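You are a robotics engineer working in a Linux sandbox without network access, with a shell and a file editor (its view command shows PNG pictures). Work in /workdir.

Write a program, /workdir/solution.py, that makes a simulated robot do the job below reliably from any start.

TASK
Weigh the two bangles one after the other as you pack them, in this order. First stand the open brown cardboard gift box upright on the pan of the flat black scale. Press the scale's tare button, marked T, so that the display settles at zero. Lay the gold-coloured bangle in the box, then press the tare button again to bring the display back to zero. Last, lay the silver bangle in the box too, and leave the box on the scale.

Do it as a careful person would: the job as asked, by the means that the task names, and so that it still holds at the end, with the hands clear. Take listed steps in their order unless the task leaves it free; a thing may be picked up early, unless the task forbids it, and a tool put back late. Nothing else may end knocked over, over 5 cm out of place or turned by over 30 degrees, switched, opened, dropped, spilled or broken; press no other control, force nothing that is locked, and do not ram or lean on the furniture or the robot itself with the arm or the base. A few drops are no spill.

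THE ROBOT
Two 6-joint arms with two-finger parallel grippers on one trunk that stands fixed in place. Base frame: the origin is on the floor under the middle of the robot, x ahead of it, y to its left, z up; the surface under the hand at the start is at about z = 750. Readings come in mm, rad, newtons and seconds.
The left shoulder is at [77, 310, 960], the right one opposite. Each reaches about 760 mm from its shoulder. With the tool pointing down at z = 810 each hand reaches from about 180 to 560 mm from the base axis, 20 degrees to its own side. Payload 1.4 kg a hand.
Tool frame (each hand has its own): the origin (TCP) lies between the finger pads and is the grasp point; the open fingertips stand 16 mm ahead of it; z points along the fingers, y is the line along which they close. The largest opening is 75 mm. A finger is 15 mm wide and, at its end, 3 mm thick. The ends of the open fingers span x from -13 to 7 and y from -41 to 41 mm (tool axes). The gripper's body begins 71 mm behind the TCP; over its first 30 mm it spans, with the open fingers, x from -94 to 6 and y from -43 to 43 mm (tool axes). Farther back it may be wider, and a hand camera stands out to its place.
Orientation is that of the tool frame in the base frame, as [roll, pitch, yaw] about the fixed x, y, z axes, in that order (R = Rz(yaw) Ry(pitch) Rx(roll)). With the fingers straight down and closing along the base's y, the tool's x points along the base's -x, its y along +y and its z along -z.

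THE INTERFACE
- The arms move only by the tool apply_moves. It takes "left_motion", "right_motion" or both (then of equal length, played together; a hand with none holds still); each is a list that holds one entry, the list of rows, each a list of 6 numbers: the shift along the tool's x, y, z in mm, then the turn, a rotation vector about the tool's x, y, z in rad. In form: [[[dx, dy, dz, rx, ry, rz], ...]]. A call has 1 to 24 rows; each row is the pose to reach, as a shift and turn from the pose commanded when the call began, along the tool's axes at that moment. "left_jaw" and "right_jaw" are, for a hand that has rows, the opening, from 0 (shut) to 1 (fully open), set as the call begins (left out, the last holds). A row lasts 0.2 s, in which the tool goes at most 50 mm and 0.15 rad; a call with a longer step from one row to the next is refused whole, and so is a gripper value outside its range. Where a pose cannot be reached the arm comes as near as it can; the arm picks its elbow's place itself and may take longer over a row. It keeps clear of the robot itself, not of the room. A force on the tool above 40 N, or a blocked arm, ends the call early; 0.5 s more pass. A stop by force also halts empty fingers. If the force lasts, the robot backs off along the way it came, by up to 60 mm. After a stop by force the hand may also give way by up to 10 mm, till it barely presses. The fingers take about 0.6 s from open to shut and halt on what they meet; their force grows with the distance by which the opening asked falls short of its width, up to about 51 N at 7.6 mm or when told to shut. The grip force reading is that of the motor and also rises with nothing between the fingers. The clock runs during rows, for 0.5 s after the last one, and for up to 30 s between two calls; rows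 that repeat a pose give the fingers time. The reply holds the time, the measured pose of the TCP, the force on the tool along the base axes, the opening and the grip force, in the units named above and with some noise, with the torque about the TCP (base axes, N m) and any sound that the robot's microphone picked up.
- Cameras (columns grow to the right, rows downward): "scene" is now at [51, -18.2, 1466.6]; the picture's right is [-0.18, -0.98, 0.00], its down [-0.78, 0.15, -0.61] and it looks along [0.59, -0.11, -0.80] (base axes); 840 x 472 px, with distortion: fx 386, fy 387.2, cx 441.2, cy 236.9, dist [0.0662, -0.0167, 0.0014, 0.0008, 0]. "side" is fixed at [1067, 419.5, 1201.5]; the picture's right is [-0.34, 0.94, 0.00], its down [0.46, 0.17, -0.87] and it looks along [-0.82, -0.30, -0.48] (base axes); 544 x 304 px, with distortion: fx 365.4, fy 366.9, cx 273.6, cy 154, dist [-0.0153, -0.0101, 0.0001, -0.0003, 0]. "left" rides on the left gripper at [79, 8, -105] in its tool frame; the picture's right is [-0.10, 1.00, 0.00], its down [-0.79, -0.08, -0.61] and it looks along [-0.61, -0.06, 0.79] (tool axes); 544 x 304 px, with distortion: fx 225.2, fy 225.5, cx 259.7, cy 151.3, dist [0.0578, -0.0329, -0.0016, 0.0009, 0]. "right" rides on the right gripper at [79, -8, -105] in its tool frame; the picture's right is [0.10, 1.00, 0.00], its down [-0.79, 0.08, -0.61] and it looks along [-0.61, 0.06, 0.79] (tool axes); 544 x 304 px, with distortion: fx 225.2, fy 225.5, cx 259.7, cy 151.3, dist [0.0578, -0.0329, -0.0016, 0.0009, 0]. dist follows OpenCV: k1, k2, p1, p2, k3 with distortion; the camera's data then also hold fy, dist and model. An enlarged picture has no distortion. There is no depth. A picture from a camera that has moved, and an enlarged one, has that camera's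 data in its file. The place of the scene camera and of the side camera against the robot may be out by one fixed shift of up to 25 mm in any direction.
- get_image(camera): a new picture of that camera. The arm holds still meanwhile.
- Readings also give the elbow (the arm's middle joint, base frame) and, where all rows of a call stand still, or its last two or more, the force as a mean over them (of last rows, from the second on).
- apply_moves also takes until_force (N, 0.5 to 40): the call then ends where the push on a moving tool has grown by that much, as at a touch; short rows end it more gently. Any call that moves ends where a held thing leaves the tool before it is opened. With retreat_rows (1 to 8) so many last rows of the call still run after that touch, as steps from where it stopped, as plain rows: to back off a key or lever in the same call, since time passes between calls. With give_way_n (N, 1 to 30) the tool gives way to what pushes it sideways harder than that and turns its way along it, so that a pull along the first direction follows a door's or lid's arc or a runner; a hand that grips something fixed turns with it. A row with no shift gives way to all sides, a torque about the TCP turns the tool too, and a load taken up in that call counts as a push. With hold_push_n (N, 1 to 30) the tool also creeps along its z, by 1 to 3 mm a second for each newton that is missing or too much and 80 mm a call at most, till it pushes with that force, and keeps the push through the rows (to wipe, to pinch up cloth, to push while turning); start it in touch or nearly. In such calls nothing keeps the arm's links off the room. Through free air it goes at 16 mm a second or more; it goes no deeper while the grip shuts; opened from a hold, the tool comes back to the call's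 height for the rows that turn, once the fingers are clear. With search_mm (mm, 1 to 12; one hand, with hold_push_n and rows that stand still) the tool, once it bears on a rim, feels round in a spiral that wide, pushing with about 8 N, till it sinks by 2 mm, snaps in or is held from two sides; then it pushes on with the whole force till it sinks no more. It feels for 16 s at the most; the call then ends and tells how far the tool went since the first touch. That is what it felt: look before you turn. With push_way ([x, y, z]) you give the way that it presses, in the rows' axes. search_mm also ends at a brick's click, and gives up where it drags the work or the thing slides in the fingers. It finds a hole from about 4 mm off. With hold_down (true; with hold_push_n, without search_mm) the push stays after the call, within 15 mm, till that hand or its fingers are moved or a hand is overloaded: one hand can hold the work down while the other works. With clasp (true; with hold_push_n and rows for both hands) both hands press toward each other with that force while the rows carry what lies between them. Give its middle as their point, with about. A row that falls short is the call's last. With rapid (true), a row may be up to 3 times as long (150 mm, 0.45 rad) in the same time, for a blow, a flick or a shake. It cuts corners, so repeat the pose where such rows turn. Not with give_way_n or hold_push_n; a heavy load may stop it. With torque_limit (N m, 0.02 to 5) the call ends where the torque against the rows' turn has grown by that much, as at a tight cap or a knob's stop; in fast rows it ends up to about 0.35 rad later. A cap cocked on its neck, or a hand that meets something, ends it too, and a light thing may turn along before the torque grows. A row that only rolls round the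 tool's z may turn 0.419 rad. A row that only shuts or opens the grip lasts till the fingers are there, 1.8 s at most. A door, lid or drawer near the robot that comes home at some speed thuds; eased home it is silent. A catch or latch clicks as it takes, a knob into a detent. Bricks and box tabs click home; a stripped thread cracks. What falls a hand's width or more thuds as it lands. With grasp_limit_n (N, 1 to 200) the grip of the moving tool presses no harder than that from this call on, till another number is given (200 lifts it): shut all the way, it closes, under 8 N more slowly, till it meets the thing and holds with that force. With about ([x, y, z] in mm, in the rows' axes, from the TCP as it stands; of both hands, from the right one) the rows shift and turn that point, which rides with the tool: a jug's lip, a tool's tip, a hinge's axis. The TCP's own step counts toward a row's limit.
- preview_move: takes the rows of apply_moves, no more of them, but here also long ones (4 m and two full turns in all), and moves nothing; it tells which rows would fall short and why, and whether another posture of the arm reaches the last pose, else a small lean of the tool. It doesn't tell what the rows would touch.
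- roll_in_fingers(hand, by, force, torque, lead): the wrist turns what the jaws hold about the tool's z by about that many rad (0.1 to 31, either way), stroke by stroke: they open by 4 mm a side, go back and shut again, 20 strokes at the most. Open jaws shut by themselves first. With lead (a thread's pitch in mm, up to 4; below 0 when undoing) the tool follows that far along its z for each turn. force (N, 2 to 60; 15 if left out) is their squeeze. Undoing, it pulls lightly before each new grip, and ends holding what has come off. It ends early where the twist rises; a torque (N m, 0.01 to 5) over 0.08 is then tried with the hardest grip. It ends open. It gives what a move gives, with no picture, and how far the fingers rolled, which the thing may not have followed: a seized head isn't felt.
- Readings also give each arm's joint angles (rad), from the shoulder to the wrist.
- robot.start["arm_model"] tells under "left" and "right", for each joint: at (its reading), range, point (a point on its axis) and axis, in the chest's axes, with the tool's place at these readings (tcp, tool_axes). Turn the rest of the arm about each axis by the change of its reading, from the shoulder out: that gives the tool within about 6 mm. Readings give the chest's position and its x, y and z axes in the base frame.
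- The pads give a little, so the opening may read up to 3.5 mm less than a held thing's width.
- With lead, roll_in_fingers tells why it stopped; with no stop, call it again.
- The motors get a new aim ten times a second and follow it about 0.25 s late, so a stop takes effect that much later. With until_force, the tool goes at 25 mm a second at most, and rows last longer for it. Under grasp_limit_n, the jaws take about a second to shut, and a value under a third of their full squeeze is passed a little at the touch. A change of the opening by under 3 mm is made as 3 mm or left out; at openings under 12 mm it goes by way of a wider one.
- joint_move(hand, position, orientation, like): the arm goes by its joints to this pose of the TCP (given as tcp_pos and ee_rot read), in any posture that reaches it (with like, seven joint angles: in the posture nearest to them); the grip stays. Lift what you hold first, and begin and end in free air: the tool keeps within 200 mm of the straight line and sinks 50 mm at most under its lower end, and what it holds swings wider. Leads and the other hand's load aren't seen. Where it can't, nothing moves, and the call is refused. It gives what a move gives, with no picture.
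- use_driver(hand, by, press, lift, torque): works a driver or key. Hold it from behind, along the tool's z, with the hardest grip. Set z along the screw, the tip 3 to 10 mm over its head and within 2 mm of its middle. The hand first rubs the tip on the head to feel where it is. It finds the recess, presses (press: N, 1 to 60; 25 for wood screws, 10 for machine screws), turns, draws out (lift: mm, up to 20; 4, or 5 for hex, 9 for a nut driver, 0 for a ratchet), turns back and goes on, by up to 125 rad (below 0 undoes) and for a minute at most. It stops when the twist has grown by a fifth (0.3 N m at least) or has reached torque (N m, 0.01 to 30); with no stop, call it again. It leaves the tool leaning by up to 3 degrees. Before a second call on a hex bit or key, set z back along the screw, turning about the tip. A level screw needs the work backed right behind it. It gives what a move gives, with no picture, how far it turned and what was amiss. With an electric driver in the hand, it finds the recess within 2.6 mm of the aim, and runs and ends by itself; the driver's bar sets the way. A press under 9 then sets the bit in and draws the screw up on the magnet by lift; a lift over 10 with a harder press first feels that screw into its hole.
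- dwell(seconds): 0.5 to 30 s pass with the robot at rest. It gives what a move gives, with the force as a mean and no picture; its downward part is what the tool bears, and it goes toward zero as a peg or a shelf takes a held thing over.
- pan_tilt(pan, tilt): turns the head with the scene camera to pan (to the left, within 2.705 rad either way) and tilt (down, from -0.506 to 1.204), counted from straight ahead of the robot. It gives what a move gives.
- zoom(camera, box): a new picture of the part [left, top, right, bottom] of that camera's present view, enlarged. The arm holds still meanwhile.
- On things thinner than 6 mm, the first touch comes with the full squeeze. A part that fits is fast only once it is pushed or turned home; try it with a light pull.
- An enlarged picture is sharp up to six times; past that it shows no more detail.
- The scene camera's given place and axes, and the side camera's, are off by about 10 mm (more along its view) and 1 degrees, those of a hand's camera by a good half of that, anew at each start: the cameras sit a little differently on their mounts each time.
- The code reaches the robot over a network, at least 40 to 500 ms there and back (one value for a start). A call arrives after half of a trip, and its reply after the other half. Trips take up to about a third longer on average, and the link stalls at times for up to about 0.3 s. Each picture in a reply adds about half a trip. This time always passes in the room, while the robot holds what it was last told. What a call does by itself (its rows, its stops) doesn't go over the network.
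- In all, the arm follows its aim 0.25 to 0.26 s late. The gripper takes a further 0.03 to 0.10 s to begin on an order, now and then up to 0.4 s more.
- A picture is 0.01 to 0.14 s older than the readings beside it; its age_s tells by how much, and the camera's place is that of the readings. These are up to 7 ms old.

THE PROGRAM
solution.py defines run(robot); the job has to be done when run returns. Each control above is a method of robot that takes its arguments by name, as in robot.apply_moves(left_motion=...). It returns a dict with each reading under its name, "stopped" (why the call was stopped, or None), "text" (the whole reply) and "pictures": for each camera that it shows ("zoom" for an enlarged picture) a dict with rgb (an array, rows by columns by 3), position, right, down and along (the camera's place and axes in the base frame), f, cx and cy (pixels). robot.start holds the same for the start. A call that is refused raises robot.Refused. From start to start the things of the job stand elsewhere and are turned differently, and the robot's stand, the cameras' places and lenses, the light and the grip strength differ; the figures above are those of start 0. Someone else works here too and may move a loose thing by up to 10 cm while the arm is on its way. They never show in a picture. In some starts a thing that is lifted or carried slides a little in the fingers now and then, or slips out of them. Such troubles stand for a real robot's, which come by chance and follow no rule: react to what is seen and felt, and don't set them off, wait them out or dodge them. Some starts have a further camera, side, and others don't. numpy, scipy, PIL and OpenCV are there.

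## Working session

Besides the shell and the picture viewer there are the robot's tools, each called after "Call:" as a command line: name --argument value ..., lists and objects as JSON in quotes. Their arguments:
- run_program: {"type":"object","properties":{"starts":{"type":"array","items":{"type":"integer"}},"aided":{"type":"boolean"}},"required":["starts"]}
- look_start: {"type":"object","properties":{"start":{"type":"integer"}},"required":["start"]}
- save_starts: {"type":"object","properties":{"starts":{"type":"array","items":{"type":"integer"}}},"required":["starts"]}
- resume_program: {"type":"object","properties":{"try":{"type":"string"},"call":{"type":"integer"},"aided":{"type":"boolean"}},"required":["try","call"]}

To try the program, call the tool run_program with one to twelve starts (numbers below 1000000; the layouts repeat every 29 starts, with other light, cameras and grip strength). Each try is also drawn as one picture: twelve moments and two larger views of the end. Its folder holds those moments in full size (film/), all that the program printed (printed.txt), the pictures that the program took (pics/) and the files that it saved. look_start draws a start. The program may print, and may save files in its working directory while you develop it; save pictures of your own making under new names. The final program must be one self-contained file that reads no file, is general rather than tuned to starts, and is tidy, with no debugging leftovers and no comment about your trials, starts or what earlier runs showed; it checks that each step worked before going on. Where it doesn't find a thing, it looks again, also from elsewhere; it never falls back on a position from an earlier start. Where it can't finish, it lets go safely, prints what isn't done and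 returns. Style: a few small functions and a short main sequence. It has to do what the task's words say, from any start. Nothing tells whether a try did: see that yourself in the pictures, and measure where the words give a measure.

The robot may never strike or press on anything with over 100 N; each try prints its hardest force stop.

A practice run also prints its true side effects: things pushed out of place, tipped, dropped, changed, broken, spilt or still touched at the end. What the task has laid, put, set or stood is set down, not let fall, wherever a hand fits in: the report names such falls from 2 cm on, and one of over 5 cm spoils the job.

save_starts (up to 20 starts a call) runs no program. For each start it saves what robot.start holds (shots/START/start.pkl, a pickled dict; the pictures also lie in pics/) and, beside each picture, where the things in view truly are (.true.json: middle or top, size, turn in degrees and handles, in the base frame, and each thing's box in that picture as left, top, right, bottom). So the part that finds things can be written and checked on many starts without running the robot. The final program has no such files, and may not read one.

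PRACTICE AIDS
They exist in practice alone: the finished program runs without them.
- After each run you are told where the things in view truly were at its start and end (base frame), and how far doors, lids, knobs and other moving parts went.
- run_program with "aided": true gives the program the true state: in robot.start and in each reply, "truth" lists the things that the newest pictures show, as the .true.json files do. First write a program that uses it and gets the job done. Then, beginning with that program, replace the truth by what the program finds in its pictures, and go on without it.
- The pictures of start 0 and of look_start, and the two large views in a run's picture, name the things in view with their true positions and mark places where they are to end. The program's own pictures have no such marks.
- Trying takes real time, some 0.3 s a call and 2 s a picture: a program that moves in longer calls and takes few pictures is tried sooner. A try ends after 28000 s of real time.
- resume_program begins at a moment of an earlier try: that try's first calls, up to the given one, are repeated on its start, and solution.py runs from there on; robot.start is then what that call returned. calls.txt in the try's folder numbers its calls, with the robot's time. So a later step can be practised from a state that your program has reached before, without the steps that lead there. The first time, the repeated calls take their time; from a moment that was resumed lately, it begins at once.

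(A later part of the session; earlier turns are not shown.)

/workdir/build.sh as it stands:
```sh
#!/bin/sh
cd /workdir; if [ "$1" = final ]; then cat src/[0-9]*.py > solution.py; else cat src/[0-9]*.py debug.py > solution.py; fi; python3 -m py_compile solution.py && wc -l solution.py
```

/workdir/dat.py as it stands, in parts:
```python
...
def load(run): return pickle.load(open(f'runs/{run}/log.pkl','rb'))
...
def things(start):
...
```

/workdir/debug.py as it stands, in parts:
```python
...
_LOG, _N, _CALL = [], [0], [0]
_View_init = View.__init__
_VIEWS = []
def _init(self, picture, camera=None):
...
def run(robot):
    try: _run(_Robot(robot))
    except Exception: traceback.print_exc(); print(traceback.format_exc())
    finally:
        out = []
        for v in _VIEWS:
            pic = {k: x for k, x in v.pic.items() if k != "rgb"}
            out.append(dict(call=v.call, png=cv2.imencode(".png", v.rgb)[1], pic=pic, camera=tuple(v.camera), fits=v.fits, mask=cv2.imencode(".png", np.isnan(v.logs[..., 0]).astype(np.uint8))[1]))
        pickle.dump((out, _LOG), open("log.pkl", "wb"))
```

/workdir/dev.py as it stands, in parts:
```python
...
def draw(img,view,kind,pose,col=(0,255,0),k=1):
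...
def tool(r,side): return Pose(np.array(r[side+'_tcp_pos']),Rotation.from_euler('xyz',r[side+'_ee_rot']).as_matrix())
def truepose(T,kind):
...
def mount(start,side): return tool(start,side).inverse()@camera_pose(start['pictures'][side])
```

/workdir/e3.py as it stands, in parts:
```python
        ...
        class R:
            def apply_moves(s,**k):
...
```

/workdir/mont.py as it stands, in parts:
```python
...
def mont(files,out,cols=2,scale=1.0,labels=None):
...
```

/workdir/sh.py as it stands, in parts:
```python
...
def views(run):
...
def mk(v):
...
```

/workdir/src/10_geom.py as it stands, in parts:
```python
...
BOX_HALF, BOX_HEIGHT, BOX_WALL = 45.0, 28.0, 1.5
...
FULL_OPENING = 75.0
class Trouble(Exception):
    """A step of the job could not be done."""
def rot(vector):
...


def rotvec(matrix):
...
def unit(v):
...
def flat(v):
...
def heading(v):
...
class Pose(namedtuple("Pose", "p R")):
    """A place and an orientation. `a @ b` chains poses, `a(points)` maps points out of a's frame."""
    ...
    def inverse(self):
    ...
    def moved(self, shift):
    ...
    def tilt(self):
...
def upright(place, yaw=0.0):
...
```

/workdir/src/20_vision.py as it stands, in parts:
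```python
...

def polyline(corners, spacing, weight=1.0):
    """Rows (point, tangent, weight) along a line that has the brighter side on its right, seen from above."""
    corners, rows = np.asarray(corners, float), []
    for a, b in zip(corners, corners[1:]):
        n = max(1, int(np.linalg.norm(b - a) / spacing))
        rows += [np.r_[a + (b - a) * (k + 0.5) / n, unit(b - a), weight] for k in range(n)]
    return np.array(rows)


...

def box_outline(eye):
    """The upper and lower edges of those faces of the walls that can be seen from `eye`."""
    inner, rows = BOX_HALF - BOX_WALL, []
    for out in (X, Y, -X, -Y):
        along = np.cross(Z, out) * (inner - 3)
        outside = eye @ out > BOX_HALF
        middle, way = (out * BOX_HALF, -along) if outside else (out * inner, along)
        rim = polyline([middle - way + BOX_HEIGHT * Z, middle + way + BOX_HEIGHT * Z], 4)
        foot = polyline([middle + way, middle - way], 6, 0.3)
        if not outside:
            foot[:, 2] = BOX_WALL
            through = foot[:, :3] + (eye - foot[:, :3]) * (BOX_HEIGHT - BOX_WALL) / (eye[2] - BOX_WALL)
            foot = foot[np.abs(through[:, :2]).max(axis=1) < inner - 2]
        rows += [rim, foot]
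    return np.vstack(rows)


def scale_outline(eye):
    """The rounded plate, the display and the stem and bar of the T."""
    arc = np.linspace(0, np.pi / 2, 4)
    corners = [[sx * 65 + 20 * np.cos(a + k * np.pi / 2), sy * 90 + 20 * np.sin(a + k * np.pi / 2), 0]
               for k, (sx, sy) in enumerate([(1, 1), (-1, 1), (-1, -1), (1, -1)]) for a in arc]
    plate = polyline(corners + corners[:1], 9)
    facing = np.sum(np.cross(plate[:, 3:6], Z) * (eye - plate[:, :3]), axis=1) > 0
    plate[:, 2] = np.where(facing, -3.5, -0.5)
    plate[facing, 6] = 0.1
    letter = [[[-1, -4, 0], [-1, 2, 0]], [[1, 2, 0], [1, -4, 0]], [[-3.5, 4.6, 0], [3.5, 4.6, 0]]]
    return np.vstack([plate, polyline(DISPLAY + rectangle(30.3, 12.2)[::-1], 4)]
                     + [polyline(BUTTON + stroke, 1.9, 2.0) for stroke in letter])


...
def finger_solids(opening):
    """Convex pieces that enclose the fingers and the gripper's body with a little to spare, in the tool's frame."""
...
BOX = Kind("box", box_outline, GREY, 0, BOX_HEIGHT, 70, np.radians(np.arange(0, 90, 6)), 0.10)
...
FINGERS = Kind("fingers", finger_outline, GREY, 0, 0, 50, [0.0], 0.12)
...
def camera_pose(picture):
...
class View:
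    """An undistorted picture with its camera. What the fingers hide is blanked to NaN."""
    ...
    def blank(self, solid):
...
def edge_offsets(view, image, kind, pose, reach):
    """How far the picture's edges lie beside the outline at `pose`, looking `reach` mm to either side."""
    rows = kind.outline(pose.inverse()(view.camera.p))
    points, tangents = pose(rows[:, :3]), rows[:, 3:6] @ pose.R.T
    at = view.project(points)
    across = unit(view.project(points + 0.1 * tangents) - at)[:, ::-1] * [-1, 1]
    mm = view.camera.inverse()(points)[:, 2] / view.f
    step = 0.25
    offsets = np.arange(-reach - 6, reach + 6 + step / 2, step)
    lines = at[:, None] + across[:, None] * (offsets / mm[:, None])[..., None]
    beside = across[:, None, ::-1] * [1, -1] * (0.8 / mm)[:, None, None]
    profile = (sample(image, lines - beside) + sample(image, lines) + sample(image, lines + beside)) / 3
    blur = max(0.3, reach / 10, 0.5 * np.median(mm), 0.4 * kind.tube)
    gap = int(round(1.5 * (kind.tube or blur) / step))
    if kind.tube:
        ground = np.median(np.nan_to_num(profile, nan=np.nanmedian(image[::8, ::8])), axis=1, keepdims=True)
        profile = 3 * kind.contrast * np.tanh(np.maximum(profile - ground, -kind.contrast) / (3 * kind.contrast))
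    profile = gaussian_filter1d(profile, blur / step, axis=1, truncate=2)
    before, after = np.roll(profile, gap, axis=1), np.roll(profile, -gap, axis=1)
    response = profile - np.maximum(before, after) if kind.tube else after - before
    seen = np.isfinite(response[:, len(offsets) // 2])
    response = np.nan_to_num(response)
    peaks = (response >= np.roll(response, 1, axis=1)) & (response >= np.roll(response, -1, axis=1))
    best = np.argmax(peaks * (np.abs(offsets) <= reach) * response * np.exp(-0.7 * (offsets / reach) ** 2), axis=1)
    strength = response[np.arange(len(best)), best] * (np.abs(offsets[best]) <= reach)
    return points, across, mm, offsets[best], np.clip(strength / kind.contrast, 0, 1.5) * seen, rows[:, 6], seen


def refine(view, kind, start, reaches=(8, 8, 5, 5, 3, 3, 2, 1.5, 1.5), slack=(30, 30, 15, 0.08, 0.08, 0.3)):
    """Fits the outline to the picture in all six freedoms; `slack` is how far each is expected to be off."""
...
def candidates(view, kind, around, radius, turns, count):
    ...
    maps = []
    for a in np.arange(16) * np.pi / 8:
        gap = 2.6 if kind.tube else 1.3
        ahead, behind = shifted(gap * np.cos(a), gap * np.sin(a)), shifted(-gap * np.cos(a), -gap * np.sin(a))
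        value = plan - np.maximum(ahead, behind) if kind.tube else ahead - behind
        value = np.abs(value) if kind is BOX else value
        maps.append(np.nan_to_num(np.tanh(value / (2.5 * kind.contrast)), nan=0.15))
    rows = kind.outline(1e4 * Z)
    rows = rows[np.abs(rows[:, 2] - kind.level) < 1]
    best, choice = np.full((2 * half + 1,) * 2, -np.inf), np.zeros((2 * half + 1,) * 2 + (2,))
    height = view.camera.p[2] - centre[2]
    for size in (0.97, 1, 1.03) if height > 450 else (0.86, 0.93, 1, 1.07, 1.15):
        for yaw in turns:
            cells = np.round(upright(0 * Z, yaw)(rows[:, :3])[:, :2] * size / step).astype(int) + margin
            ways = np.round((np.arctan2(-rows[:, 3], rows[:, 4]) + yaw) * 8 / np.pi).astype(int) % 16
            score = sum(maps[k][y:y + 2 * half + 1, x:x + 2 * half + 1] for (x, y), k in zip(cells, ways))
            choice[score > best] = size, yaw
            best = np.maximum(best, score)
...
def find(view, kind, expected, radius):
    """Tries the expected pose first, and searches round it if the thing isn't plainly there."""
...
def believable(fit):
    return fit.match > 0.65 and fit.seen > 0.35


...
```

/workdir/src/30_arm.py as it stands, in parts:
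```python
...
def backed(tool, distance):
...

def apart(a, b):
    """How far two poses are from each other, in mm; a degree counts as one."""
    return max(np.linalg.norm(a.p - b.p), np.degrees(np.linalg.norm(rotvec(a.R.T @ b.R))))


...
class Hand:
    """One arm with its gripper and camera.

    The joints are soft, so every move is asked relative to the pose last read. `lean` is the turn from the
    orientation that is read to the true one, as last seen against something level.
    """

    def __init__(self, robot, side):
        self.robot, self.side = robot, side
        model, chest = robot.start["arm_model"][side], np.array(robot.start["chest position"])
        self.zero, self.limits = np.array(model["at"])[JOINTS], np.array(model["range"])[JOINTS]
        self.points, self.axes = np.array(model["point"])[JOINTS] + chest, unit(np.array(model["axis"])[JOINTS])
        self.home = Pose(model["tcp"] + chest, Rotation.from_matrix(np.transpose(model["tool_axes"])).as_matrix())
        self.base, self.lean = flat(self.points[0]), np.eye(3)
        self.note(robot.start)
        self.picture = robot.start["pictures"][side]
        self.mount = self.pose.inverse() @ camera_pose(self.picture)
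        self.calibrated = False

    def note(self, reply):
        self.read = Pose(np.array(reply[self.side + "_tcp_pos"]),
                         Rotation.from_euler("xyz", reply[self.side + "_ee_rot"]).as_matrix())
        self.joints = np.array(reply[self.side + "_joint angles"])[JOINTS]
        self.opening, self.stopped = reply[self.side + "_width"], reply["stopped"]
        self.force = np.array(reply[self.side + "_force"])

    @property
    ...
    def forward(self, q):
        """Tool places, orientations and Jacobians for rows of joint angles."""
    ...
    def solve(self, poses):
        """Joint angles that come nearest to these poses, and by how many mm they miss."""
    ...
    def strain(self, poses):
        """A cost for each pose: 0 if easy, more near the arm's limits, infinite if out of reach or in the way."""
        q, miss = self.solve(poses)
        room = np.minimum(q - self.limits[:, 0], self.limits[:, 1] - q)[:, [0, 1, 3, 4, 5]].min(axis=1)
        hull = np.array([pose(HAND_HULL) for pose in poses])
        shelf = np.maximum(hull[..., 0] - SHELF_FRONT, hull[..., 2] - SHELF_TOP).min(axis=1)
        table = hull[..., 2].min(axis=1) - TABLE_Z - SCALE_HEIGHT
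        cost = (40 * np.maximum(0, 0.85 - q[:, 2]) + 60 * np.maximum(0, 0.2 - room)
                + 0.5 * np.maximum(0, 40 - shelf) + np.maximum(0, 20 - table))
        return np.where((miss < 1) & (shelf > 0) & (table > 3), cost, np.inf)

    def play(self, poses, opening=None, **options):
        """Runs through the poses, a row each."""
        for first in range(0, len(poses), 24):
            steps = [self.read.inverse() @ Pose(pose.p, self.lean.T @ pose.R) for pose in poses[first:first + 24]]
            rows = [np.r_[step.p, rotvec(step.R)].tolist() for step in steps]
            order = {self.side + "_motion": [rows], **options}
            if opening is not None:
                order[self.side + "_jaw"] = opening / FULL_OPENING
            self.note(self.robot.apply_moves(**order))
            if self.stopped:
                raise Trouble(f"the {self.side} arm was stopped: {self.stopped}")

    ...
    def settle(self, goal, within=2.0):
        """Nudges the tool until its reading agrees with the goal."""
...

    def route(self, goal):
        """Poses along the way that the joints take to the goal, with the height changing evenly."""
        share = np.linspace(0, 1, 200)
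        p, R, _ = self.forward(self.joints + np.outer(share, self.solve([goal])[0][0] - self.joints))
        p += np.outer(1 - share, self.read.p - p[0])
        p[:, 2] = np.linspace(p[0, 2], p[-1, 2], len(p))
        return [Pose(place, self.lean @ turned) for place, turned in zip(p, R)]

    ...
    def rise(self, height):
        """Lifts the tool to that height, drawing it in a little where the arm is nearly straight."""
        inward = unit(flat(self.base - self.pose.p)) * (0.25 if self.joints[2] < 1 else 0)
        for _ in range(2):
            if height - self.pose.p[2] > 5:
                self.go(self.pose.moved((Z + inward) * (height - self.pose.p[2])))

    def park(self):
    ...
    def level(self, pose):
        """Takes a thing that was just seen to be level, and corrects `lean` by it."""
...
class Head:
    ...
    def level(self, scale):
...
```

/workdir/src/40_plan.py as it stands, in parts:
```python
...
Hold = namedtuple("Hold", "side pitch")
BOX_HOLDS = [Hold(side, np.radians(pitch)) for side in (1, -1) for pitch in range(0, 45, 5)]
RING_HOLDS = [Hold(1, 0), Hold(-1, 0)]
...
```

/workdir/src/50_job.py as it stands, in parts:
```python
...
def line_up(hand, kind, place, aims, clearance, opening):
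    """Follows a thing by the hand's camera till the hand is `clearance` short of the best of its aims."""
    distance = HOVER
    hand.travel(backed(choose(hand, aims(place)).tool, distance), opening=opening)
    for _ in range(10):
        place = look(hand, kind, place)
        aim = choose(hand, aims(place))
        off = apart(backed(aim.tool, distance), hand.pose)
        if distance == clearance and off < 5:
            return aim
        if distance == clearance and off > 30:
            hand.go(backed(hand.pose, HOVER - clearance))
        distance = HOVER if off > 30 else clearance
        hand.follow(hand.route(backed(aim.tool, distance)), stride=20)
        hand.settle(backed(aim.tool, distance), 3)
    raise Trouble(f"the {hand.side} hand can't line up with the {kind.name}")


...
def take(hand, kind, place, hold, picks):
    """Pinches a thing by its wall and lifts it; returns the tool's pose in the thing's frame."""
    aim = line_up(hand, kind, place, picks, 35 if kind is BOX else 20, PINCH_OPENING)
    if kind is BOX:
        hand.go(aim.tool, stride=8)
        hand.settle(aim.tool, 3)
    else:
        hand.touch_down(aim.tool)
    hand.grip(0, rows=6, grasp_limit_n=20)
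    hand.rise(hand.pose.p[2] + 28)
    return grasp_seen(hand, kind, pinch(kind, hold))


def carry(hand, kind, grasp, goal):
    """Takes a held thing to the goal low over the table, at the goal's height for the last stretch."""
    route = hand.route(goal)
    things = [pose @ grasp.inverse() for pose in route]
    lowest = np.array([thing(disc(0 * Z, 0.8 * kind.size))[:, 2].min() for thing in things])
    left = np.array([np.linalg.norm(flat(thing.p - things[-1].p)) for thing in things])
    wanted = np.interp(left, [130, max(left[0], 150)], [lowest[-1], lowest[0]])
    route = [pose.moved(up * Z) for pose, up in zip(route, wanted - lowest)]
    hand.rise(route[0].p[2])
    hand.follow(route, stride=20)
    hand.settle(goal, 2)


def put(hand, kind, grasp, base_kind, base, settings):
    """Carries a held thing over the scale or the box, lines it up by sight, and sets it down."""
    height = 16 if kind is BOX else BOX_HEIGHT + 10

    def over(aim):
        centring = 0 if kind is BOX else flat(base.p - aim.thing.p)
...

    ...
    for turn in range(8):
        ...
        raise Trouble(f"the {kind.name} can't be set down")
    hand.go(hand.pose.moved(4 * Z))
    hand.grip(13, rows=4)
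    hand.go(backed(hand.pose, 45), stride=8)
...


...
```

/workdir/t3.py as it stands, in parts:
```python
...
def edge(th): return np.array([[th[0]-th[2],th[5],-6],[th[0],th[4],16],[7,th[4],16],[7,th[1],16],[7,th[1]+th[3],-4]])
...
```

```bash
cd /workdir && python3 - <<'E'
p='src/30_arm.py'; s=open(p).read()
a=s.index('    def play(self'); b=s.index('    def route(self')
s=s[:a]+'''    def dead_band(self):
        """How far each joint lags behind its command when it moves; the shoulder's grows with its load."""
        return np.radians([0.2, self.reach / 540, 0.48, 0.3, 0.3, 0.25])

    def commands(self, poses):
        """What to command for the tool to come to these poses: each joint is led by its dead band."""
        q, _ = self.solve([self.pose] + poses)
        slopes, band = self.forward(q)[2], self.dead_band()
        gap = np.r_[self.command.p - self.read.p, 200 * rotvec(self.command.R @ self.read.R.T)]
        lead, commands = np.clip(np.linalg.lstsq(slopes[0].T, gap, rcond=None)[0], -band, band), []
        for pose, change, slope in zip(poses, np.diff(q, axis=0), slopes[1:]):
            lead = np.clip(lead + 10 * change, -band, band)
            shift, turn = np.split(lead @ slope, 2)
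            commands.append(Pose(pose.p + shift, rot(turn / 200) @ self.lean.T @ pose.R))
        return commands

    def play(self, poses, opening=None, **options):
        """Runs through the poses, a row each."""
        commands, last = [], self.command
        for command in self.commands(poses):
            commands += between(last, command, 45, 0.14)
            last = command
        if opening is not None:
            options[self.side + "_jaw"] = opening / FULL_OPENING
        while commands:
            part, commands = commands[:24], commands[24:]
            rows = [np.r_[step.p, rotvec(step.R)].tolist() for step in (self.command.inverse() @ pose for pose in part)]
            self.note(self.robot.apply_moves(**{self.side + "_motion": [rows]}, **options))
            self.command = self.read if self.stopped else part[-1]
            if self.stopped:
                raise Trouble(f"the {self.side} arm was stopped: {self.stopped}")

    def go(self, goal, stride=20.0):
        """A straight move with `stride` mm to a row."""
        self.play(between(self.pose, goal, stride, 0.08))

    def touch_down(self, goal, push=3.0):
        """Lowers the tool step by step through the goal until it presses with about `push` N.

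        Returns how far above the goal that was.
        """
        start, give = self.pose, 2.5 + push * (self.reach / 370) ** 2
        drop = max(start.p[2] - goal.p[2], 1)
        for depth in np.arange(5, drop + give + 25, 5):
            place = start.p + flat(goal.p - start.p) * min(1, depth / drop) - depth * Z
            self.go(Pose(place, goal.R), stride=50)
            if self.pose.p[2] - place[2] > give:
                break
        return self.pose.p[2] - goal.p[2]

    def grip(self, opening, rows=3, **options):
        self.play([self.pose] * rows, opening, **options)

'''+s[b:]
s=s.replace('''def apart(a, b):''','''def between(start, goal, stride, turning):
    """Poses on the straight way to the goal, at most `stride` mm and `turning` rad apart."""
    turn = rotvec(goal.R @ start.R.T)
    n = int(max(np.linalg.norm(goal.p - start.p) / stride, np.linalg.norm(turn) / turning)) + 1
    return [Pose(start.p + (goal.p - start.p) * k / n, rot(turn * k / n) @ start.R) for k in range(1, n + 1)]


def apart(a, b):''')
s=s.replace('''        self.note(robot.start)
''','''        self.note(robot.start)
        self.command = self.read
''')
s=s.replace('''        self.force = np.array(reply[self.side + "_force"])
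''','''        self.reach = np.linalg.norm(flat(self.read.p - self.base))
        self.force = np.array(reply[self.side + "_force"])
''')
s=s.replace('''    The joints are soft, so every move is asked relative to the pose last read. `lean` is the turn from the
    orientation that is read to the true one, as last seen against something level.
''','''    `lean` is the turn from the orientation that is read to the true one, as last seen against something level.
''')
s=s.replace('''        for _ in range(2):
            if height - self.pose.p[2] > 5:
                self.go(self.pose.moved((Z + inward) * (height - self.pose.p[2])))
''','''        if height - self.pose.p[2] > 3:
            self.go(self.pose.moved((Z + inward) * (height - self.pose.p[2])), stride=12)
''')
s=s.replace("np.where((miss < 1) & (shelf > 0) & (table > 3), cost, np.inf)","np.where((miss < 1) & (shelf > 0) & (table > -12), cost, np.inf)")
open(p,'w').write(s)

p='src/20_vision.py'; s=open(p).read()
s=s.replace('''def polyline(corners, spacing, weight=1.0):
    """Rows (point, tangent, weight) along a line that has the brighter side on its right, seen from above."""''','''def polyline(corners, spacing, weight=1.0, sided=True):
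    """Rows (point, tangent, weight, sided) along an edge; if sided, it is brighter on its right, seen from above."""''')
s=s.replace("unit(b - a), weight] for k","unit(b - a), weight, sided] for k")
a=s.index('def box_outline'); b=s.index('def scale_outline')
s=s[:a]+'''def box_outline(eye):
    """Both edges of the rim, and the feet of those faces of the walls that can be seen from `eye`."""
    inner, top, rows = BOX_HALF - BOX_WALL, BOX_HEIGHT * Z, []
    for out in (X, Y, -X, -Y):
        along = np.cross(Z, out) * (inner - 3)
        outside = eye @ out > BOX_HALF
        face, back, way = (out * BOX_HALF, out * inner, -along) if outside else (out * inner, out * BOX_HALF, along)
        foot = polyline([face + way, face - way], 6, 0.5, sided=not outside)
        if not outside:
            foot[:, 2] = BOX_WALL
            through = foot[:, :3] + (eye - foot[:, :3]) * (BOX_HEIGHT - BOX_WALL) / (eye[2] - BOX_WALL)
            foot = foot[np.abs(through[:, :2]).max(axis=1) < inner - 2]
        rows += [polyline([face - way + top, face + way + top], 4), foot,
                 polyline([back - way + top, back + way + top], 6, 0.8, sided=False)]
    return np.vstack(rows)


'''+s[b:]
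s=s.replace('''    response = profile - np.maximum(before, after) if kind.tube else after - before
    seen = np.isfinite(response[:, len(offsets) // 2])
    response = np.nan_to_num(response)
''','''    response = profile - np.maximum(before, after) if kind.tube else after - before
    seen = np.isfinite(response[:, len(offsets) // 2])
    response = np.nan_to_num(np.where(rows[:, 7:], response, np.abs(response)))
    if kind is BOX:
        shading = np.minimum(np.roll(response, 3 * gap, axis=1), np.roll(response, -3 * gap, axis=1))
        response = np.maximum(response - np.maximum(shading, 0), 0)
        response = response / np.sqrt(1 + response / (3 * kind.contrast))
''')
s=s.replace("    rows = rows[np.abs(rows[:, 2] - kind.level) < 1]\n","    rows = rows[(np.abs(rows[:, 2] - kind.level) < 1) & (rows[:, 7] > 0)]\n")
open(p,'w').write(s)
E
cat > boxset.py <<'E'
from sh import *
def old_views():
    out=[]
    for s in (1,5,7,12,20,23):
        L=load(f'005_start{s}'); T=things(s); side='left'
        m=mount(L[0][1],side); v=View(pic(L[1][1]),m)
        F=refine(v,FINGERS,upright([0,0,0]),slack=(4,4,6,.01,.01,.01),reaches=(10,10,8,5,5,3,3,2,1.5,1,1)).pose.inverse()@m
        for i,(t,r) in enumerate(L):
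            if t!='left gift box': continue
            tl=camera_pose(pic(r))@m.inverse(); v=View(pic(r),tl@F); v.rgb=pic(r)['rgb']
            w=75 if refine(v,FINGERS,tl,reaches=(1,),slack=(.3,.3,.3,.001,.001,.001)).match>.45 else 30
            for so in finger_solids(w): v.blank(tl(so))
            out.append((f'{s}/{i}',v,truepose(T,BOX)))
    return out
E
cat > t11.py <<'E'
from boxset import *
import time
S=old_views()
V,L=views('006_start11'); B={v['call']:v for v in V}
for c,p in ((20,(561,141,750)),(24,(561,141,750)),(30,(552,136,780)),(35,(472,-66,790)),(48,(478,-64,775)),(71,(479,-40,768)),(74,(480,-50,768)),(91,(540,10,768)),(97,(540,10,768))):
    S.append((f'11/{c}',mk(B[c]),upright(p,np.radians(68))))
rng=np.random.default_rng(0); ims=[];lab=[]
for n,v,tp in S:
    t0=time.time()
    F=[find(v,BOX,upright(tp.p+rng.uniform(-1,1,3)*[20,20,8],heading(tp.R[:,0])+rng.uniform(-.06,.06)),110) for k in range(5)]
    b=max(F,key=merit)
    print(n,f'{b.match:.2f} {b.seen:.2f}',b.pose.p-tp.p,f'tilt {np.degrees(b.pose.tilt()):.1f}',[f'{f.match:.2f}/{np.linalg.norm(f.pose.p-b.pose.p):.0f}' for f in F],f'{(time.time()-t0)/5:.1f}s')
    im=v.rgb[...,::-1].copy(); draw(im,v,BOX,b.pose); ims.append(cv2.resize(im,(544,304))); lab.append(f'{n} {b.match:.2f}')
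mont(ims[-12:],'v/s.png',cols=3,labels=lab[-12:])
E
python3 t11.py
```

```text
1/9 0.80 1.00 [ 0.3 -2.8 -2.2] tilt 1.3 ['0.79/0', '0.80/0', '0.80/0', '0.79/0', '0.79/0'] 0.8s
1/10 0.89 1.00 [-1.3  0.4 -1.6] tilt 1.1 ['0.88/0', '0.88/0', '0.89/0', '0.88/0', '0.88/0'] 0.8s
1/11 0.77 1.00 [-0.3 -6.3 -2.7] tilt 1.4 ['0.77/0', '0.77/0', '0.77/0', '0.76/0', '0.77/0'] 0.8s
5/9 0.81 1.00 [ 4.6 -7.2  4.3] tilt 2.7 ['0.81/0', '0.81/0', '0.81/0', '0.81/0', '0.81/0'] 0.8s
5/10 0.90 0.81 [ 3.9 -7.2  4.9] tilt 2.9 ['0.90/0', '0.90/0', '0.90/0', '0.90/0', '0.90/0'] 0.8s
5/11 0.87 1.00 [ 5.5 -5.8  5. ] tilt 3.0 ['0.87/0', '0.85/0', '0.85/0', '0.86/0', '0.87/0'] 0.8s
7/9 0.77 0.93 [ 3.1 -2.8  6.3] tilt 2.1 ['0.77/0', '0.77/0', '0.77/0', '0.77/0', '0.77/0'] 0.8s
7/10 0.83 1.00 [ 1.5 -6.7  5.5] tilt 1.7 ['0.83/0', '0.48/91', '0.83/0', '0.83/0', '0.83/0'] 0.8s
7/11 0.82 1.00 [ 4.8 -3.1  4.7] tilt 1.7 ['0.81/0', '0.82/0', '0.82/0', '0.81/0', '0.82/0'] 0.8s
12/9 0.80 1.00 [ 0.4  1.3 -8.7] tilt 2.1 ['0.79/0', '0.80/0', '0.79/0', '0.79/0', '0.79/0'] 0.8s
12/10 0.81 1.00 [-2.2 -1.4 -5.3] tilt 1.7 ['0.80/0', '0.80/0', '0.81/0', '0.80/0', '0.80/0'] 0.8s
12/11 0.83 1.00 [-2.7  0.6 -4.5] tilt 1.2 ['0.83/0', '0.83/0', '0.83/0', '0.83/0', '0.83/0'] 0.8s
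20/9 0.88 0.89 [-1.9 23.1  4.2] tilt 4.4 ['0.87/0', '0.87/0', '0.87/0', '0.88/0', '0.87/0'] 0.8s
20/10 0.75 0.91 [-4.4 23.4  1.4] tilt 4.2 ['0.75/0', '0.74/0', '0.74/0', '0.74/0', '0.74/0'] 0.8s
20/11 0.74 0.82 [-0.7 23.8  1.9] tilt 4.3 ['0.72/0', '0.73/0', '0.73/0', '0.74/0', '0.73/0'] 0.8s
23/9 0.85 1.00 [-0.2 -0.6 -7.1] tilt 1.8 ['0.82/0', '0.83/0', '0.83/0', '0.85/0', '0.82/0'] 0.8s
23/10 0.88 1.00 [-0.1 -1.  -6.3] tilt 2.1 ['0.87/0', '0.88/0', '0.87/0', '0.88/0', '0.87/1'] 0.8s
23/11 0.86 1.00 [-2.5  3.3 -5.9] tilt 2.4 ['0.86/0', '0.86/0', '0.86/0', '0.86/0', '0.86/0'] 0.8s
11/20 0.81 0.96 [3.9 1.2 2.4] tilt 2.6 ['0.81/0', '0.81/0', '0.81/0', '0.81/0', '0.81/0'] 0.8s
11/24 0.76 0.88 [ 0.6 -5.2  1.7] tilt 0.1 ['0.76/0', '0.76/0', '0.76/0', '0.76/0', '0.76/0'] 0.8s
11/30 0.84 0.67 [ 0.4 -0.1  1.4] tilt 1.9 ['0.84/0', '0.84/0', '0.84/0', '0.84/0', '0.84/0'] 0.8s
11/35 0.81 0.67 [ 4.3  1.4 -4.4] tilt 3.1 ['0.80/1', '0.80/1', '0.81/0', '0.80/0', '0.80/0'] 0.8s
11/48 0.73 0.92 [1.3 0.8 5.8] tilt 0.6 ['0.73/0', '0.73/0', '0.73/0', '0.73/0', '0.73/0'] 0.8s
11/71 0.87 1.00 [1.2 0.5 1.9] tilt 0.7 ['0.87/0', '0.87/0', '0.87/1', '0.87/1', '0.87/0'] 0.8s
11/74 0.79 0.93 [6.8 5.  3.5] tilt 3.5 ['0.78/0', '0.79/0', '0.79/0', '0.78/0', '0.78/0'] 0.8s
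11/91 0.54 0.52 [ 4.7 10.9  3.3] tilt 0.5 ['0.44/95', '0.47/104', '0.54/0', '0.41/103', '0.46/101'] 0.8s
11/97 0.48 0.73 [-65.  -78.9   5.5] tilt 0.6 ['0.46/2', '0.46/1', '0.47/3', '0.48/0', '0.47/3'] 0.8s
```

View /workdir/v/s.png

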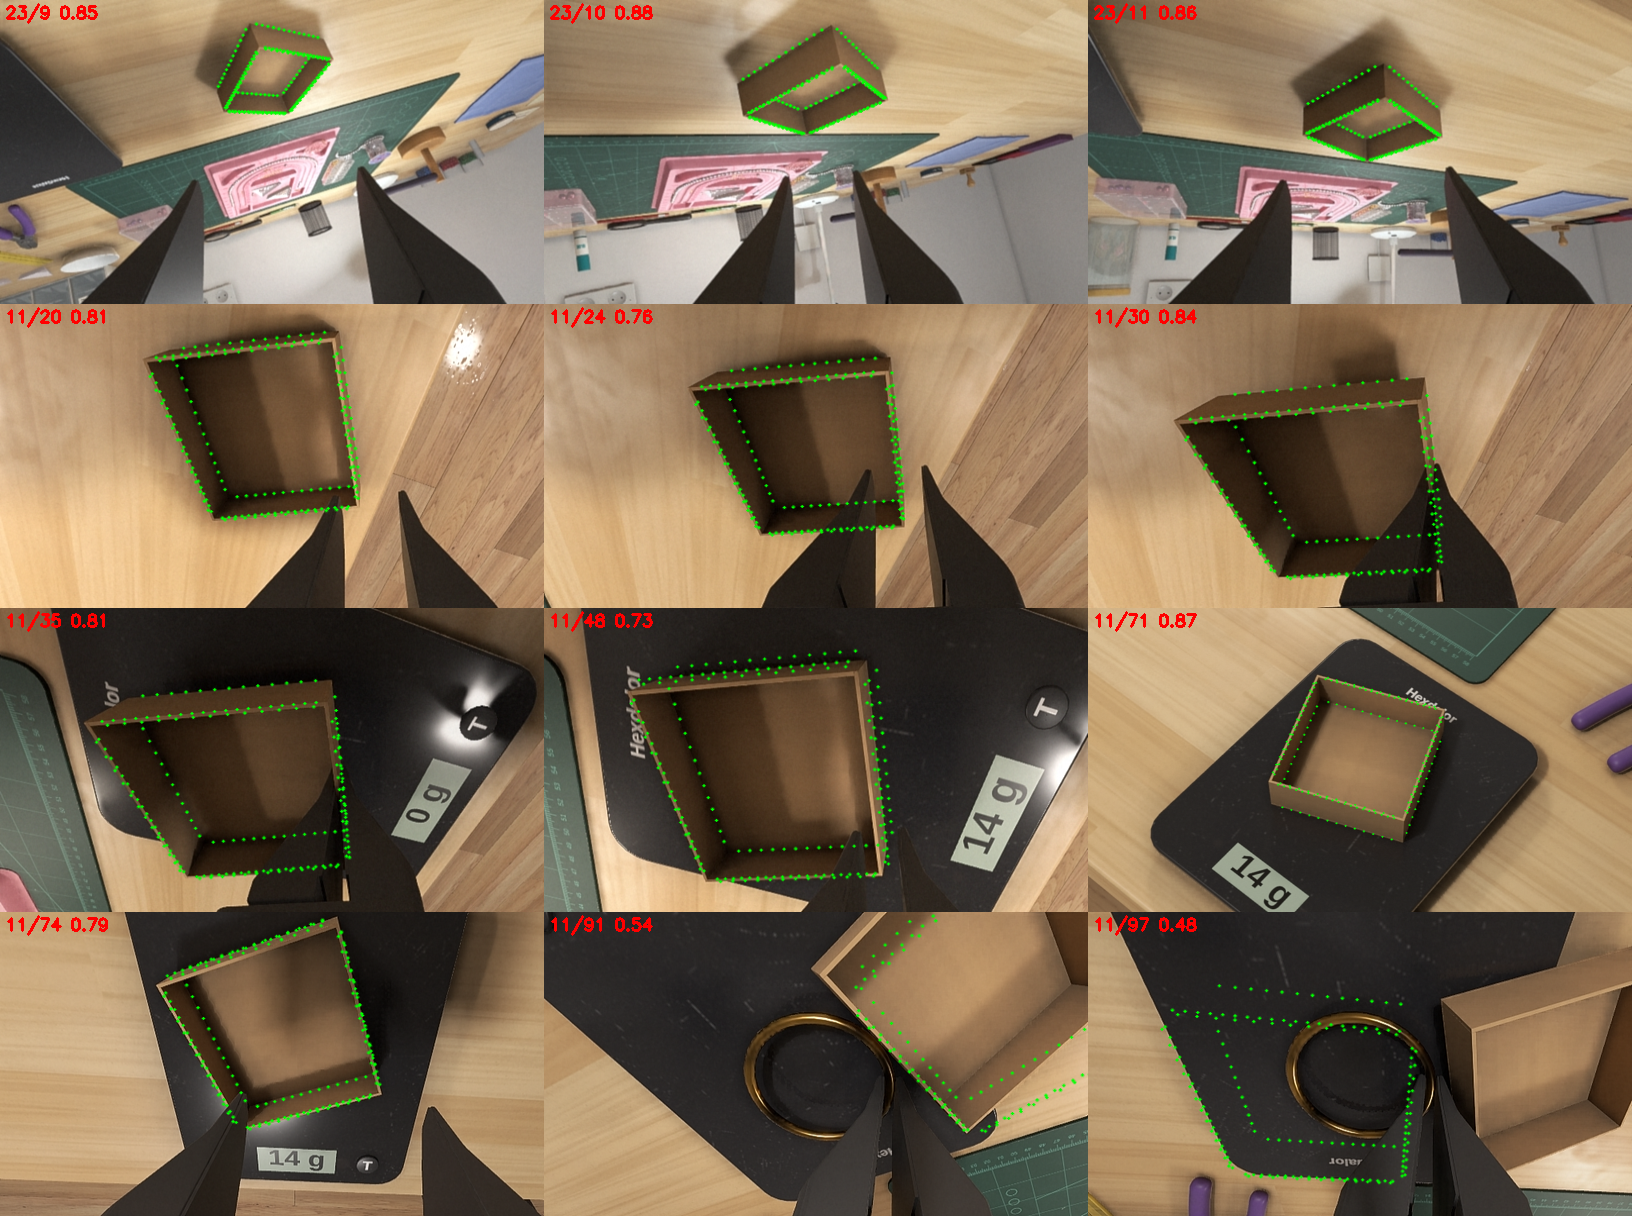

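```bash
cd /workdir && python3 - <<'E'
p='src/20_vision.py'; s=open(p).read()
s=s.replace('''def polyline(corners, spacing, weight=1.0, sided=True):
    """Rows (point, tangent, weight, sided) along an edge; if sided, it is brighter on its right, seen from above."""''','''def polyline(corners, spacing, weight=1.0, sense=1):
    """Rows (point, tangent, weight, sense) along an edge that is brighter on its right (1), left (-1) or either (0)."""''')
s=s.replace("unit(b - a), weight, sided] for k","unit(b - a), weight, sense] for k")
a=s.index('def box_outline'); b=s.index('def scale_outline')
s=s[:a]+'''def box_outline(eye):
    """Three edges of each wall: the top and the foot of the face that is seen from `eye`, and the rim's other edge."""
    inner, edges = BOX_HALF - BOX_WALL, [[], [], []]
    for out in (X, Y, -X, -Y):
        outside = eye @ out > BOX_HALF
        ends = np.outer([1, -1] if outside else [-1, 1], np.cross(Z, out) * (inner - 3))
        face, back = (BOX_HALF, inner) if outside else (inner, BOX_HALF)
        foot = polyline(ends + out * face, 5, 0.5, 0 if outside else -1)
        if not outside:
            foot[:, 2] = BOX_WALL
            through = foot[:, :3] + (eye - foot[:, :3]) * (BOX_HEIGHT - BOX_WALL) / (eye[2] - BOX_WALL)
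            foot[:, 6] *= np.abs(through[:, :2]).max(axis=1) < inner - 2
        edges[0].append(polyline(ends + out * face + BOX_HEIGHT * Z, 5))
        edges[1].append(polyline(ends + out * back + BOX_HEIGHT * Z, 5, 0.5, -1))
        edges[2].append(foot)
    return np.vstack(sum(edges, []))


'''+s[b:]
a=s.index("    response = np.nan_to_num(np.where(rows[:, 7:]"); b=s.index("    strength = response[np.arange")
s=s[:a]+'''    response = np.nan_to_num(np.where(rows[:, 7:], response * rows[:, 7:], np.abs(response)))
    peaks = (response >= np.roll(response, 1, axis=1)) & (response >= np.roll(response, -1, axis=1))
    votes = response
    if kind is BOX:
        shading = np.minimum(np.roll(response, 3 * gap, axis=1), np.roll(response, -3 * gap, axis=1))
        response = np.maximum(response - np.maximum(shading, 0), 0)
        votes = np.tanh(response / (2 * kind.contrast))
        together = maximum_filter(votes * (rows[:, 6:7] > 0), (1, 5)).reshape(3, -1, len(offsets)).mean(axis=0)
        votes = votes * np.tile(together, (3, 1)) ** 2
    best = np.argmax(peaks * (np.abs(offsets) <= reach) * votes * np.exp(-0.7 * (offsets / reach) ** 2), axis=1)
'''+s[b:]
open(p,'w').write(s)
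E
python3 t11.py
```

```text
1/9 0.72 1.00 [ 0.7 -2.9 -2.1] tilt 1.4 ['0.72/0', '0.72/0', '0.72/0', '0.72/0', '0.72/0'] 0.9s
1/10 0.81 1.00 [-1.5  0.4 -1. ] tilt 1.1 ['0.81/0', '0.81/0', '0.81/0', '0.81/0', '0.81/0'] 0.9s
1/11 0.76 1.00 [ 0.1 -6.3 -2.8] tilt 1.5 ['0.76/0', '0.76/0', '0.76/0', '0.76/0', '0.76/0'] 0.9s
5/9 0.81 1.00 [ 4.6 -7.2  4.5] tilt 2.8 ['0.81/0', '0.81/0', '0.81/0', '0.81/0', '0.81/0'] 0.8s
5/10 0.89 0.81 [ 4.  -7.2  4.9] tilt 3.0 ['0.89/0', '0.89/0', '0.89/0', '0.89/0', '0.89/0'] 0.8s
5/11 0.83 1.00 [ 5.4 -5.8  5.4] tilt 3.2 ['0.83/0', '0.83/0', '0.83/0', '0.83/0', '0.83/0'] 0.8s
7/9 0.72 0.94 [ 3.2 -2.8  6.4] tilt 2.2 ['0.72/0', '0.72/0', '0.72/0', '0.72/0', '0.72/0'] 0.9s
7/10 0.77 1.00 [ 1.4 -6.6  5.6] tilt 1.7 ['0.77/0', '0.77/0', '0.77/0', '0.77/0', '0.77/0'] 0.8s
7/11 0.84 1.00 [ 4.8 -3.1  4.8] tilt 1.6 ['0.84/0', '0.84/0', '0.84/0', '0.84/0', '0.84/0'] 0.8s
12/9 0.68 1.00 [ 0.2  1.7 -8.6] tilt 2.2 ['0.68/0', '0.68/0', '0.68/0', '0.68/0', '0.67/0'] 0.9s
12/10 0.74 1.00 [-1.2 -1.8 -5.8] tilt 1.4 ['0.74/0', '0.74/0', '0.74/0', '0.74/0', '0.74/0'] 0.9s
12/11 0.85 1.00 [-1.8  0.1 -5. ] tilt 0.8 ['0.85/0', '0.85/0', '0.84/0', '0.84/0', '0.85/0'] 0.9s
20/9 0.83 0.90 [-2.  23.1  4.6] tilt 4.3 ['0.83/0', '0.82/0', '0.83/0', '0.83/0', '0.83/0'] 0.9s
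20/10 0.75 0.91 [-4.4 23.4  1.7] tilt 4.3 ['0.75/0', '0.75/0', '0.75/0', '0.75/0', '0.75/0'] 0.8s
20/11 0.68 0.81 [-1.  24.2  1.8] tilt 4.3 ['0.68/0', '0.68/0', '0.68/0', '0.68/0', '0.68/0'] 0.8s
23/9 0.77 1.00 [-0.1 -0.6 -6.7] tilt 1.7 ['0.77/0', '0.77/0', '0.76/0', '0.77/0', '0.77/0'] 0.8s
23/10 0.80 1.00 [ 0.7 -0.9 -6.2] tilt 2.2 ['0.80/0', '0.80/0', '0.80/0', '0.80/0', '0.80/0'] 0.8s
23/11 0.79 1.00 [-0.3  2.6 -6.7] tilt 2.2 ['0.79/0', '0.79/0', '0.79/0', '0.79/0', '0.79/0'] 0.9s
11/20 0.79 0.96 [3.9 1.2 2.4] tilt 2.6 ['0.79/0', '0.79/0', '0.79/0', '0.79/0', '0.79/0'] 0.9s
11/24 0.73 0.88 [ 0.7 -5.2  1.7] tilt 0.2 ['0.73/0', '0.73/0', '0.73/0', '0.73/0', '0.73/0'] 0.9s
11/30 0.77 0.69 [ 0.5 -0.1  1.5] tilt 2.0 ['0.77/0', '0.77/0', '0.77/0', '0.77/0', '0.77/0'] 0.9s
11/35 0.83 0.69 [ 4.   1.7 -3.3] tilt 0.5 ['0.83/0', '0.83/0', '0.83/0', '0.83/0', '0.63/12'] 0.9s
11/48 0.91 0.92 [ 7.1  2.9 -0.7] tilt 0.3 ['0.91/0', '0.91/0', '0.91/0', '0.91/0', '0.91/0'] 0.5s
11/71 0.94 1.00 [0.7 0.6 2.7] tilt 0.6 ['0.94/0', '0.94/1', '0.94/0', '0.94/0', '0.94/1'] 0.2s
11/74 0.82 0.93 [6.6 5.2 2.8] tilt 1.4 ['0.82/0', '0.82/0', '0.82/0', '0.82/0', '0.82/0'] 0.9s
11/91 0.46 0.72 [-44.3 -61.4   4.8] tilt 1.9 ['0.44/8', '0.41/17', '0.46/0', '0.40/17', '0.44/16'] 0.9s
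11/97 0.47 0.74 [-38.3 -56.2 -17. ] tilt 0.7 ['0.45/71', '0.47/0', '0.45/7', '0.44/42', '0.43/42'] 0.9s
```

View /workdir/v/s.png

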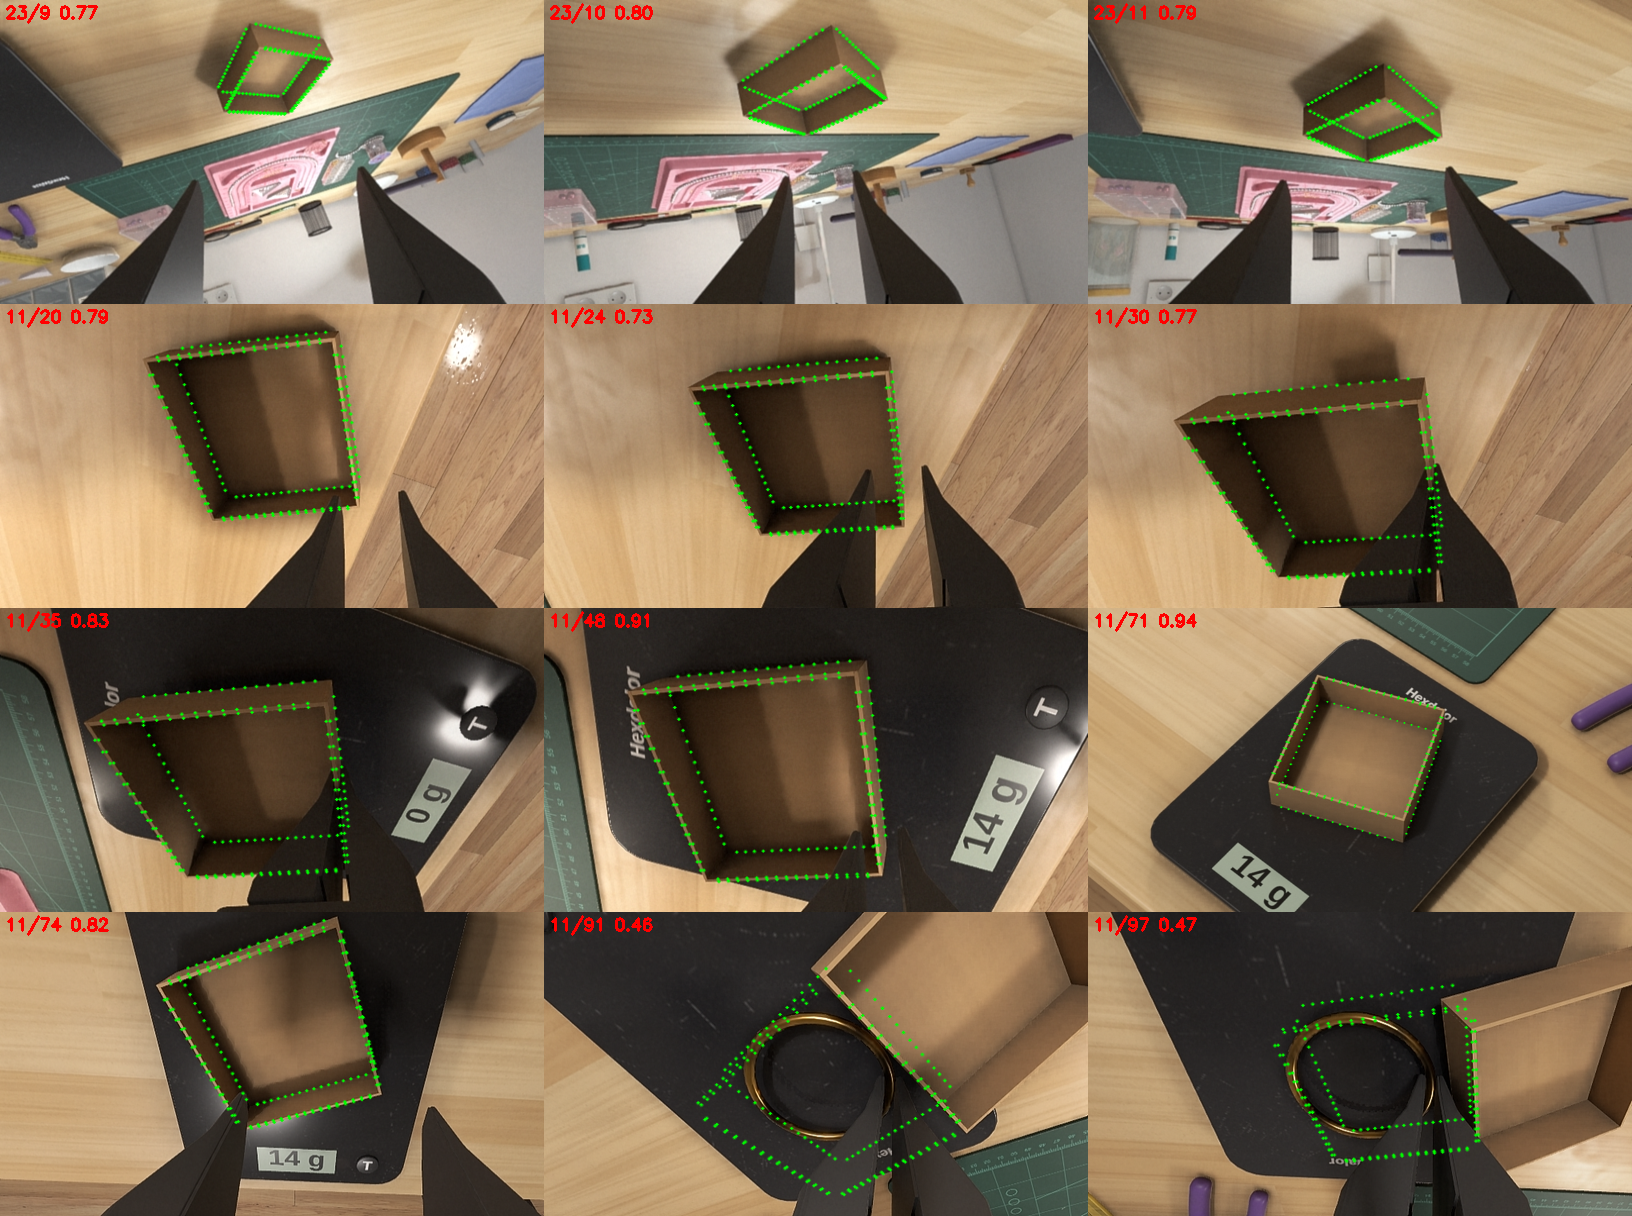

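```bash
cd /workdir && cat t6.py; time python3 t6.py 2>&1 | cut -c1-200 | tail -45
```

```text
from dev import *
import time
for s in (1,5,7,12,20,23):
    L=dict(load(f'005_start{s}')); T=things(s); v=View(pic(L['scene'])); out=[]
    for k in (SCALE,BOX,GOLD,SILVER):
        tp=truepose(T,k); t0=time.time()
        c=candidates(v,k,np.array([500,150,tp.p[2]]),500,k.turns,6)
        out.append(k.name[:4]+' '+' '.join(f"{'*' if np.linalg.norm((p.p-tp.p)[:2])<45 else ''}{refine(v,k,p).match:.2f}" for p in c)+f' t{time.time()-t0:.1f}')
    print(s,' | '.join(out))
1 scal *0.92 0.39 *0.33 *0.35 *0.47 *0.35 t0.8 | box *0.51 0.32 0.27 0.33 0.22 0.28 t0.5 | gold *0.97 0.00 0.00 0.00 0.00 0.00 t0.2 | silv *0.99 0.00 0.00 0.00 0.00 0.00 t0.2
5 scal *0.72 *0.19 *0.34 *0.33 *0.33 *0.47 t0.8 | box *0.52 *0.33 0.27 0.19 0.13 0.21 t0.5 | gold *0.96 0.00 0.00 0.00 0.00 0.00 t0.2 | silv *0.88 0.00 0.00 0.00 0.00 0.00 t0.2
7 scal *0.70 *0.35 *0.34 0.23 0.47 *0.30 t0.8 | box *0.63 *0.41 0.13 0.16 0.13 0.21 t0.5 | gold *0.92 0.00 0.00 0.00 0.00 0.00 t0.2 | silv *0.97 0.00 0.00 0.00 0.00 0.00 t0.2
12 scal *0.72 *0.37 0.41 0.31 0.41 *0.32 t0.8 | box *0.49 *0.26 *0.33 0.19 0.26 0.36 t0.5 | gold *1.00 0.54 0.15 0.16 0.13 0.14 t0.2 | silv *1.00 0.00 0.00 0.00 0.00 0.00 t0.2
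20 scal *0.95 0.42 *0.36 *0.44 0.27 0.53 t0.8 | box 0.23 *0.72 *0.42 *0.25 0.31 *0.44 t0.4 | gold *0.92 0.00 0.00 0.00 0.00 0.00 t0.2 | silv *0.97 0.00 0.00 0.00 0.00 0.00 t0.2
23 scal *0.86 0.44 *0.18 *0.34 *0.32 0.46 t0.8 | box *0.53 0.26 *0.28 0.26 0.12 0.22 t0.5 | gold *0.91 0.00 0.00 0.00 0.00 0.00 t0.2 | silv *0.98 0.00 0.00 0.00 0.00 0.00 t0.2
real	0m10.014s
user	0m9.885s
sys	0m0.289s
```

```bash
cd /workdir && python3 - <<'E'
p='src/50_job.py'; s=open(p).read()
s=s.replace("        hand.settle(backed(aim.tool, distance), 3)\n","")
s=s.replace("        hand.settle(aim.tool, 3)\n","")
s=s.replace("    hand.settle(goal, 2)\n","")
s=s.replace("""    else:
        hand.touch_down(aim.tool)
""","""    else:
        hand.go(aim.tool.moved(8 * Z))
        hand.touch_down(aim.tool)
""")
s=s.replace("""    hand.go(hand.pose.moved(4 * Z))
""","")
s=s.replace("""    hand.go(aim.tool, stride=8)
    hand.grip(0, rows=4, hold_push_n=6)
""","""    hand.go(aim.tool.moved(8 * Z))
    hand.touch_down(aim.tool, push=9)
""")
open(p,'w').write(s)
p='src/20_vision.py'; s=open(p).read()
s=s.replace("fit.match > 0.65 and","fit.match > 0.58 and")
open(p,'w').write(s)
p='src/40_plan.py'; s=open(p).read()
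s=s.replace("for pitch in range(0, 45, 5)]","for pitch in range(0, 40, 5)]")
open(p,'w').write(s)
p='debug.py'; s=open(p).read()
s=s.replace("except Exception: traceback.print_exc(); print(traceback.format_exc())","except Exception as e: print('CRASH', repr(e), [f.lineno for f in traceback.extract_tb(e.__traceback__)])")
s=s.replace("""        out = []
        for v in _VIEWS:""","""        out = []
        open("debug.txt", "w").write("\\n".join(_TEXT))
        for v in _VIEWS:""")
s=s.replace("""_View_init = View.__init__
""","""_TEXT, _print = [], print
def print(*a):
    t = " ".join(str(x) for x in a); _TEXT.append(t)
    if not t.startswith(("[", "   [", "--")): _print(t)
_View_init = View.__init__
""")
open(p,'w').write(s)
E
./build.sh
```

```text
944 solution.py
```

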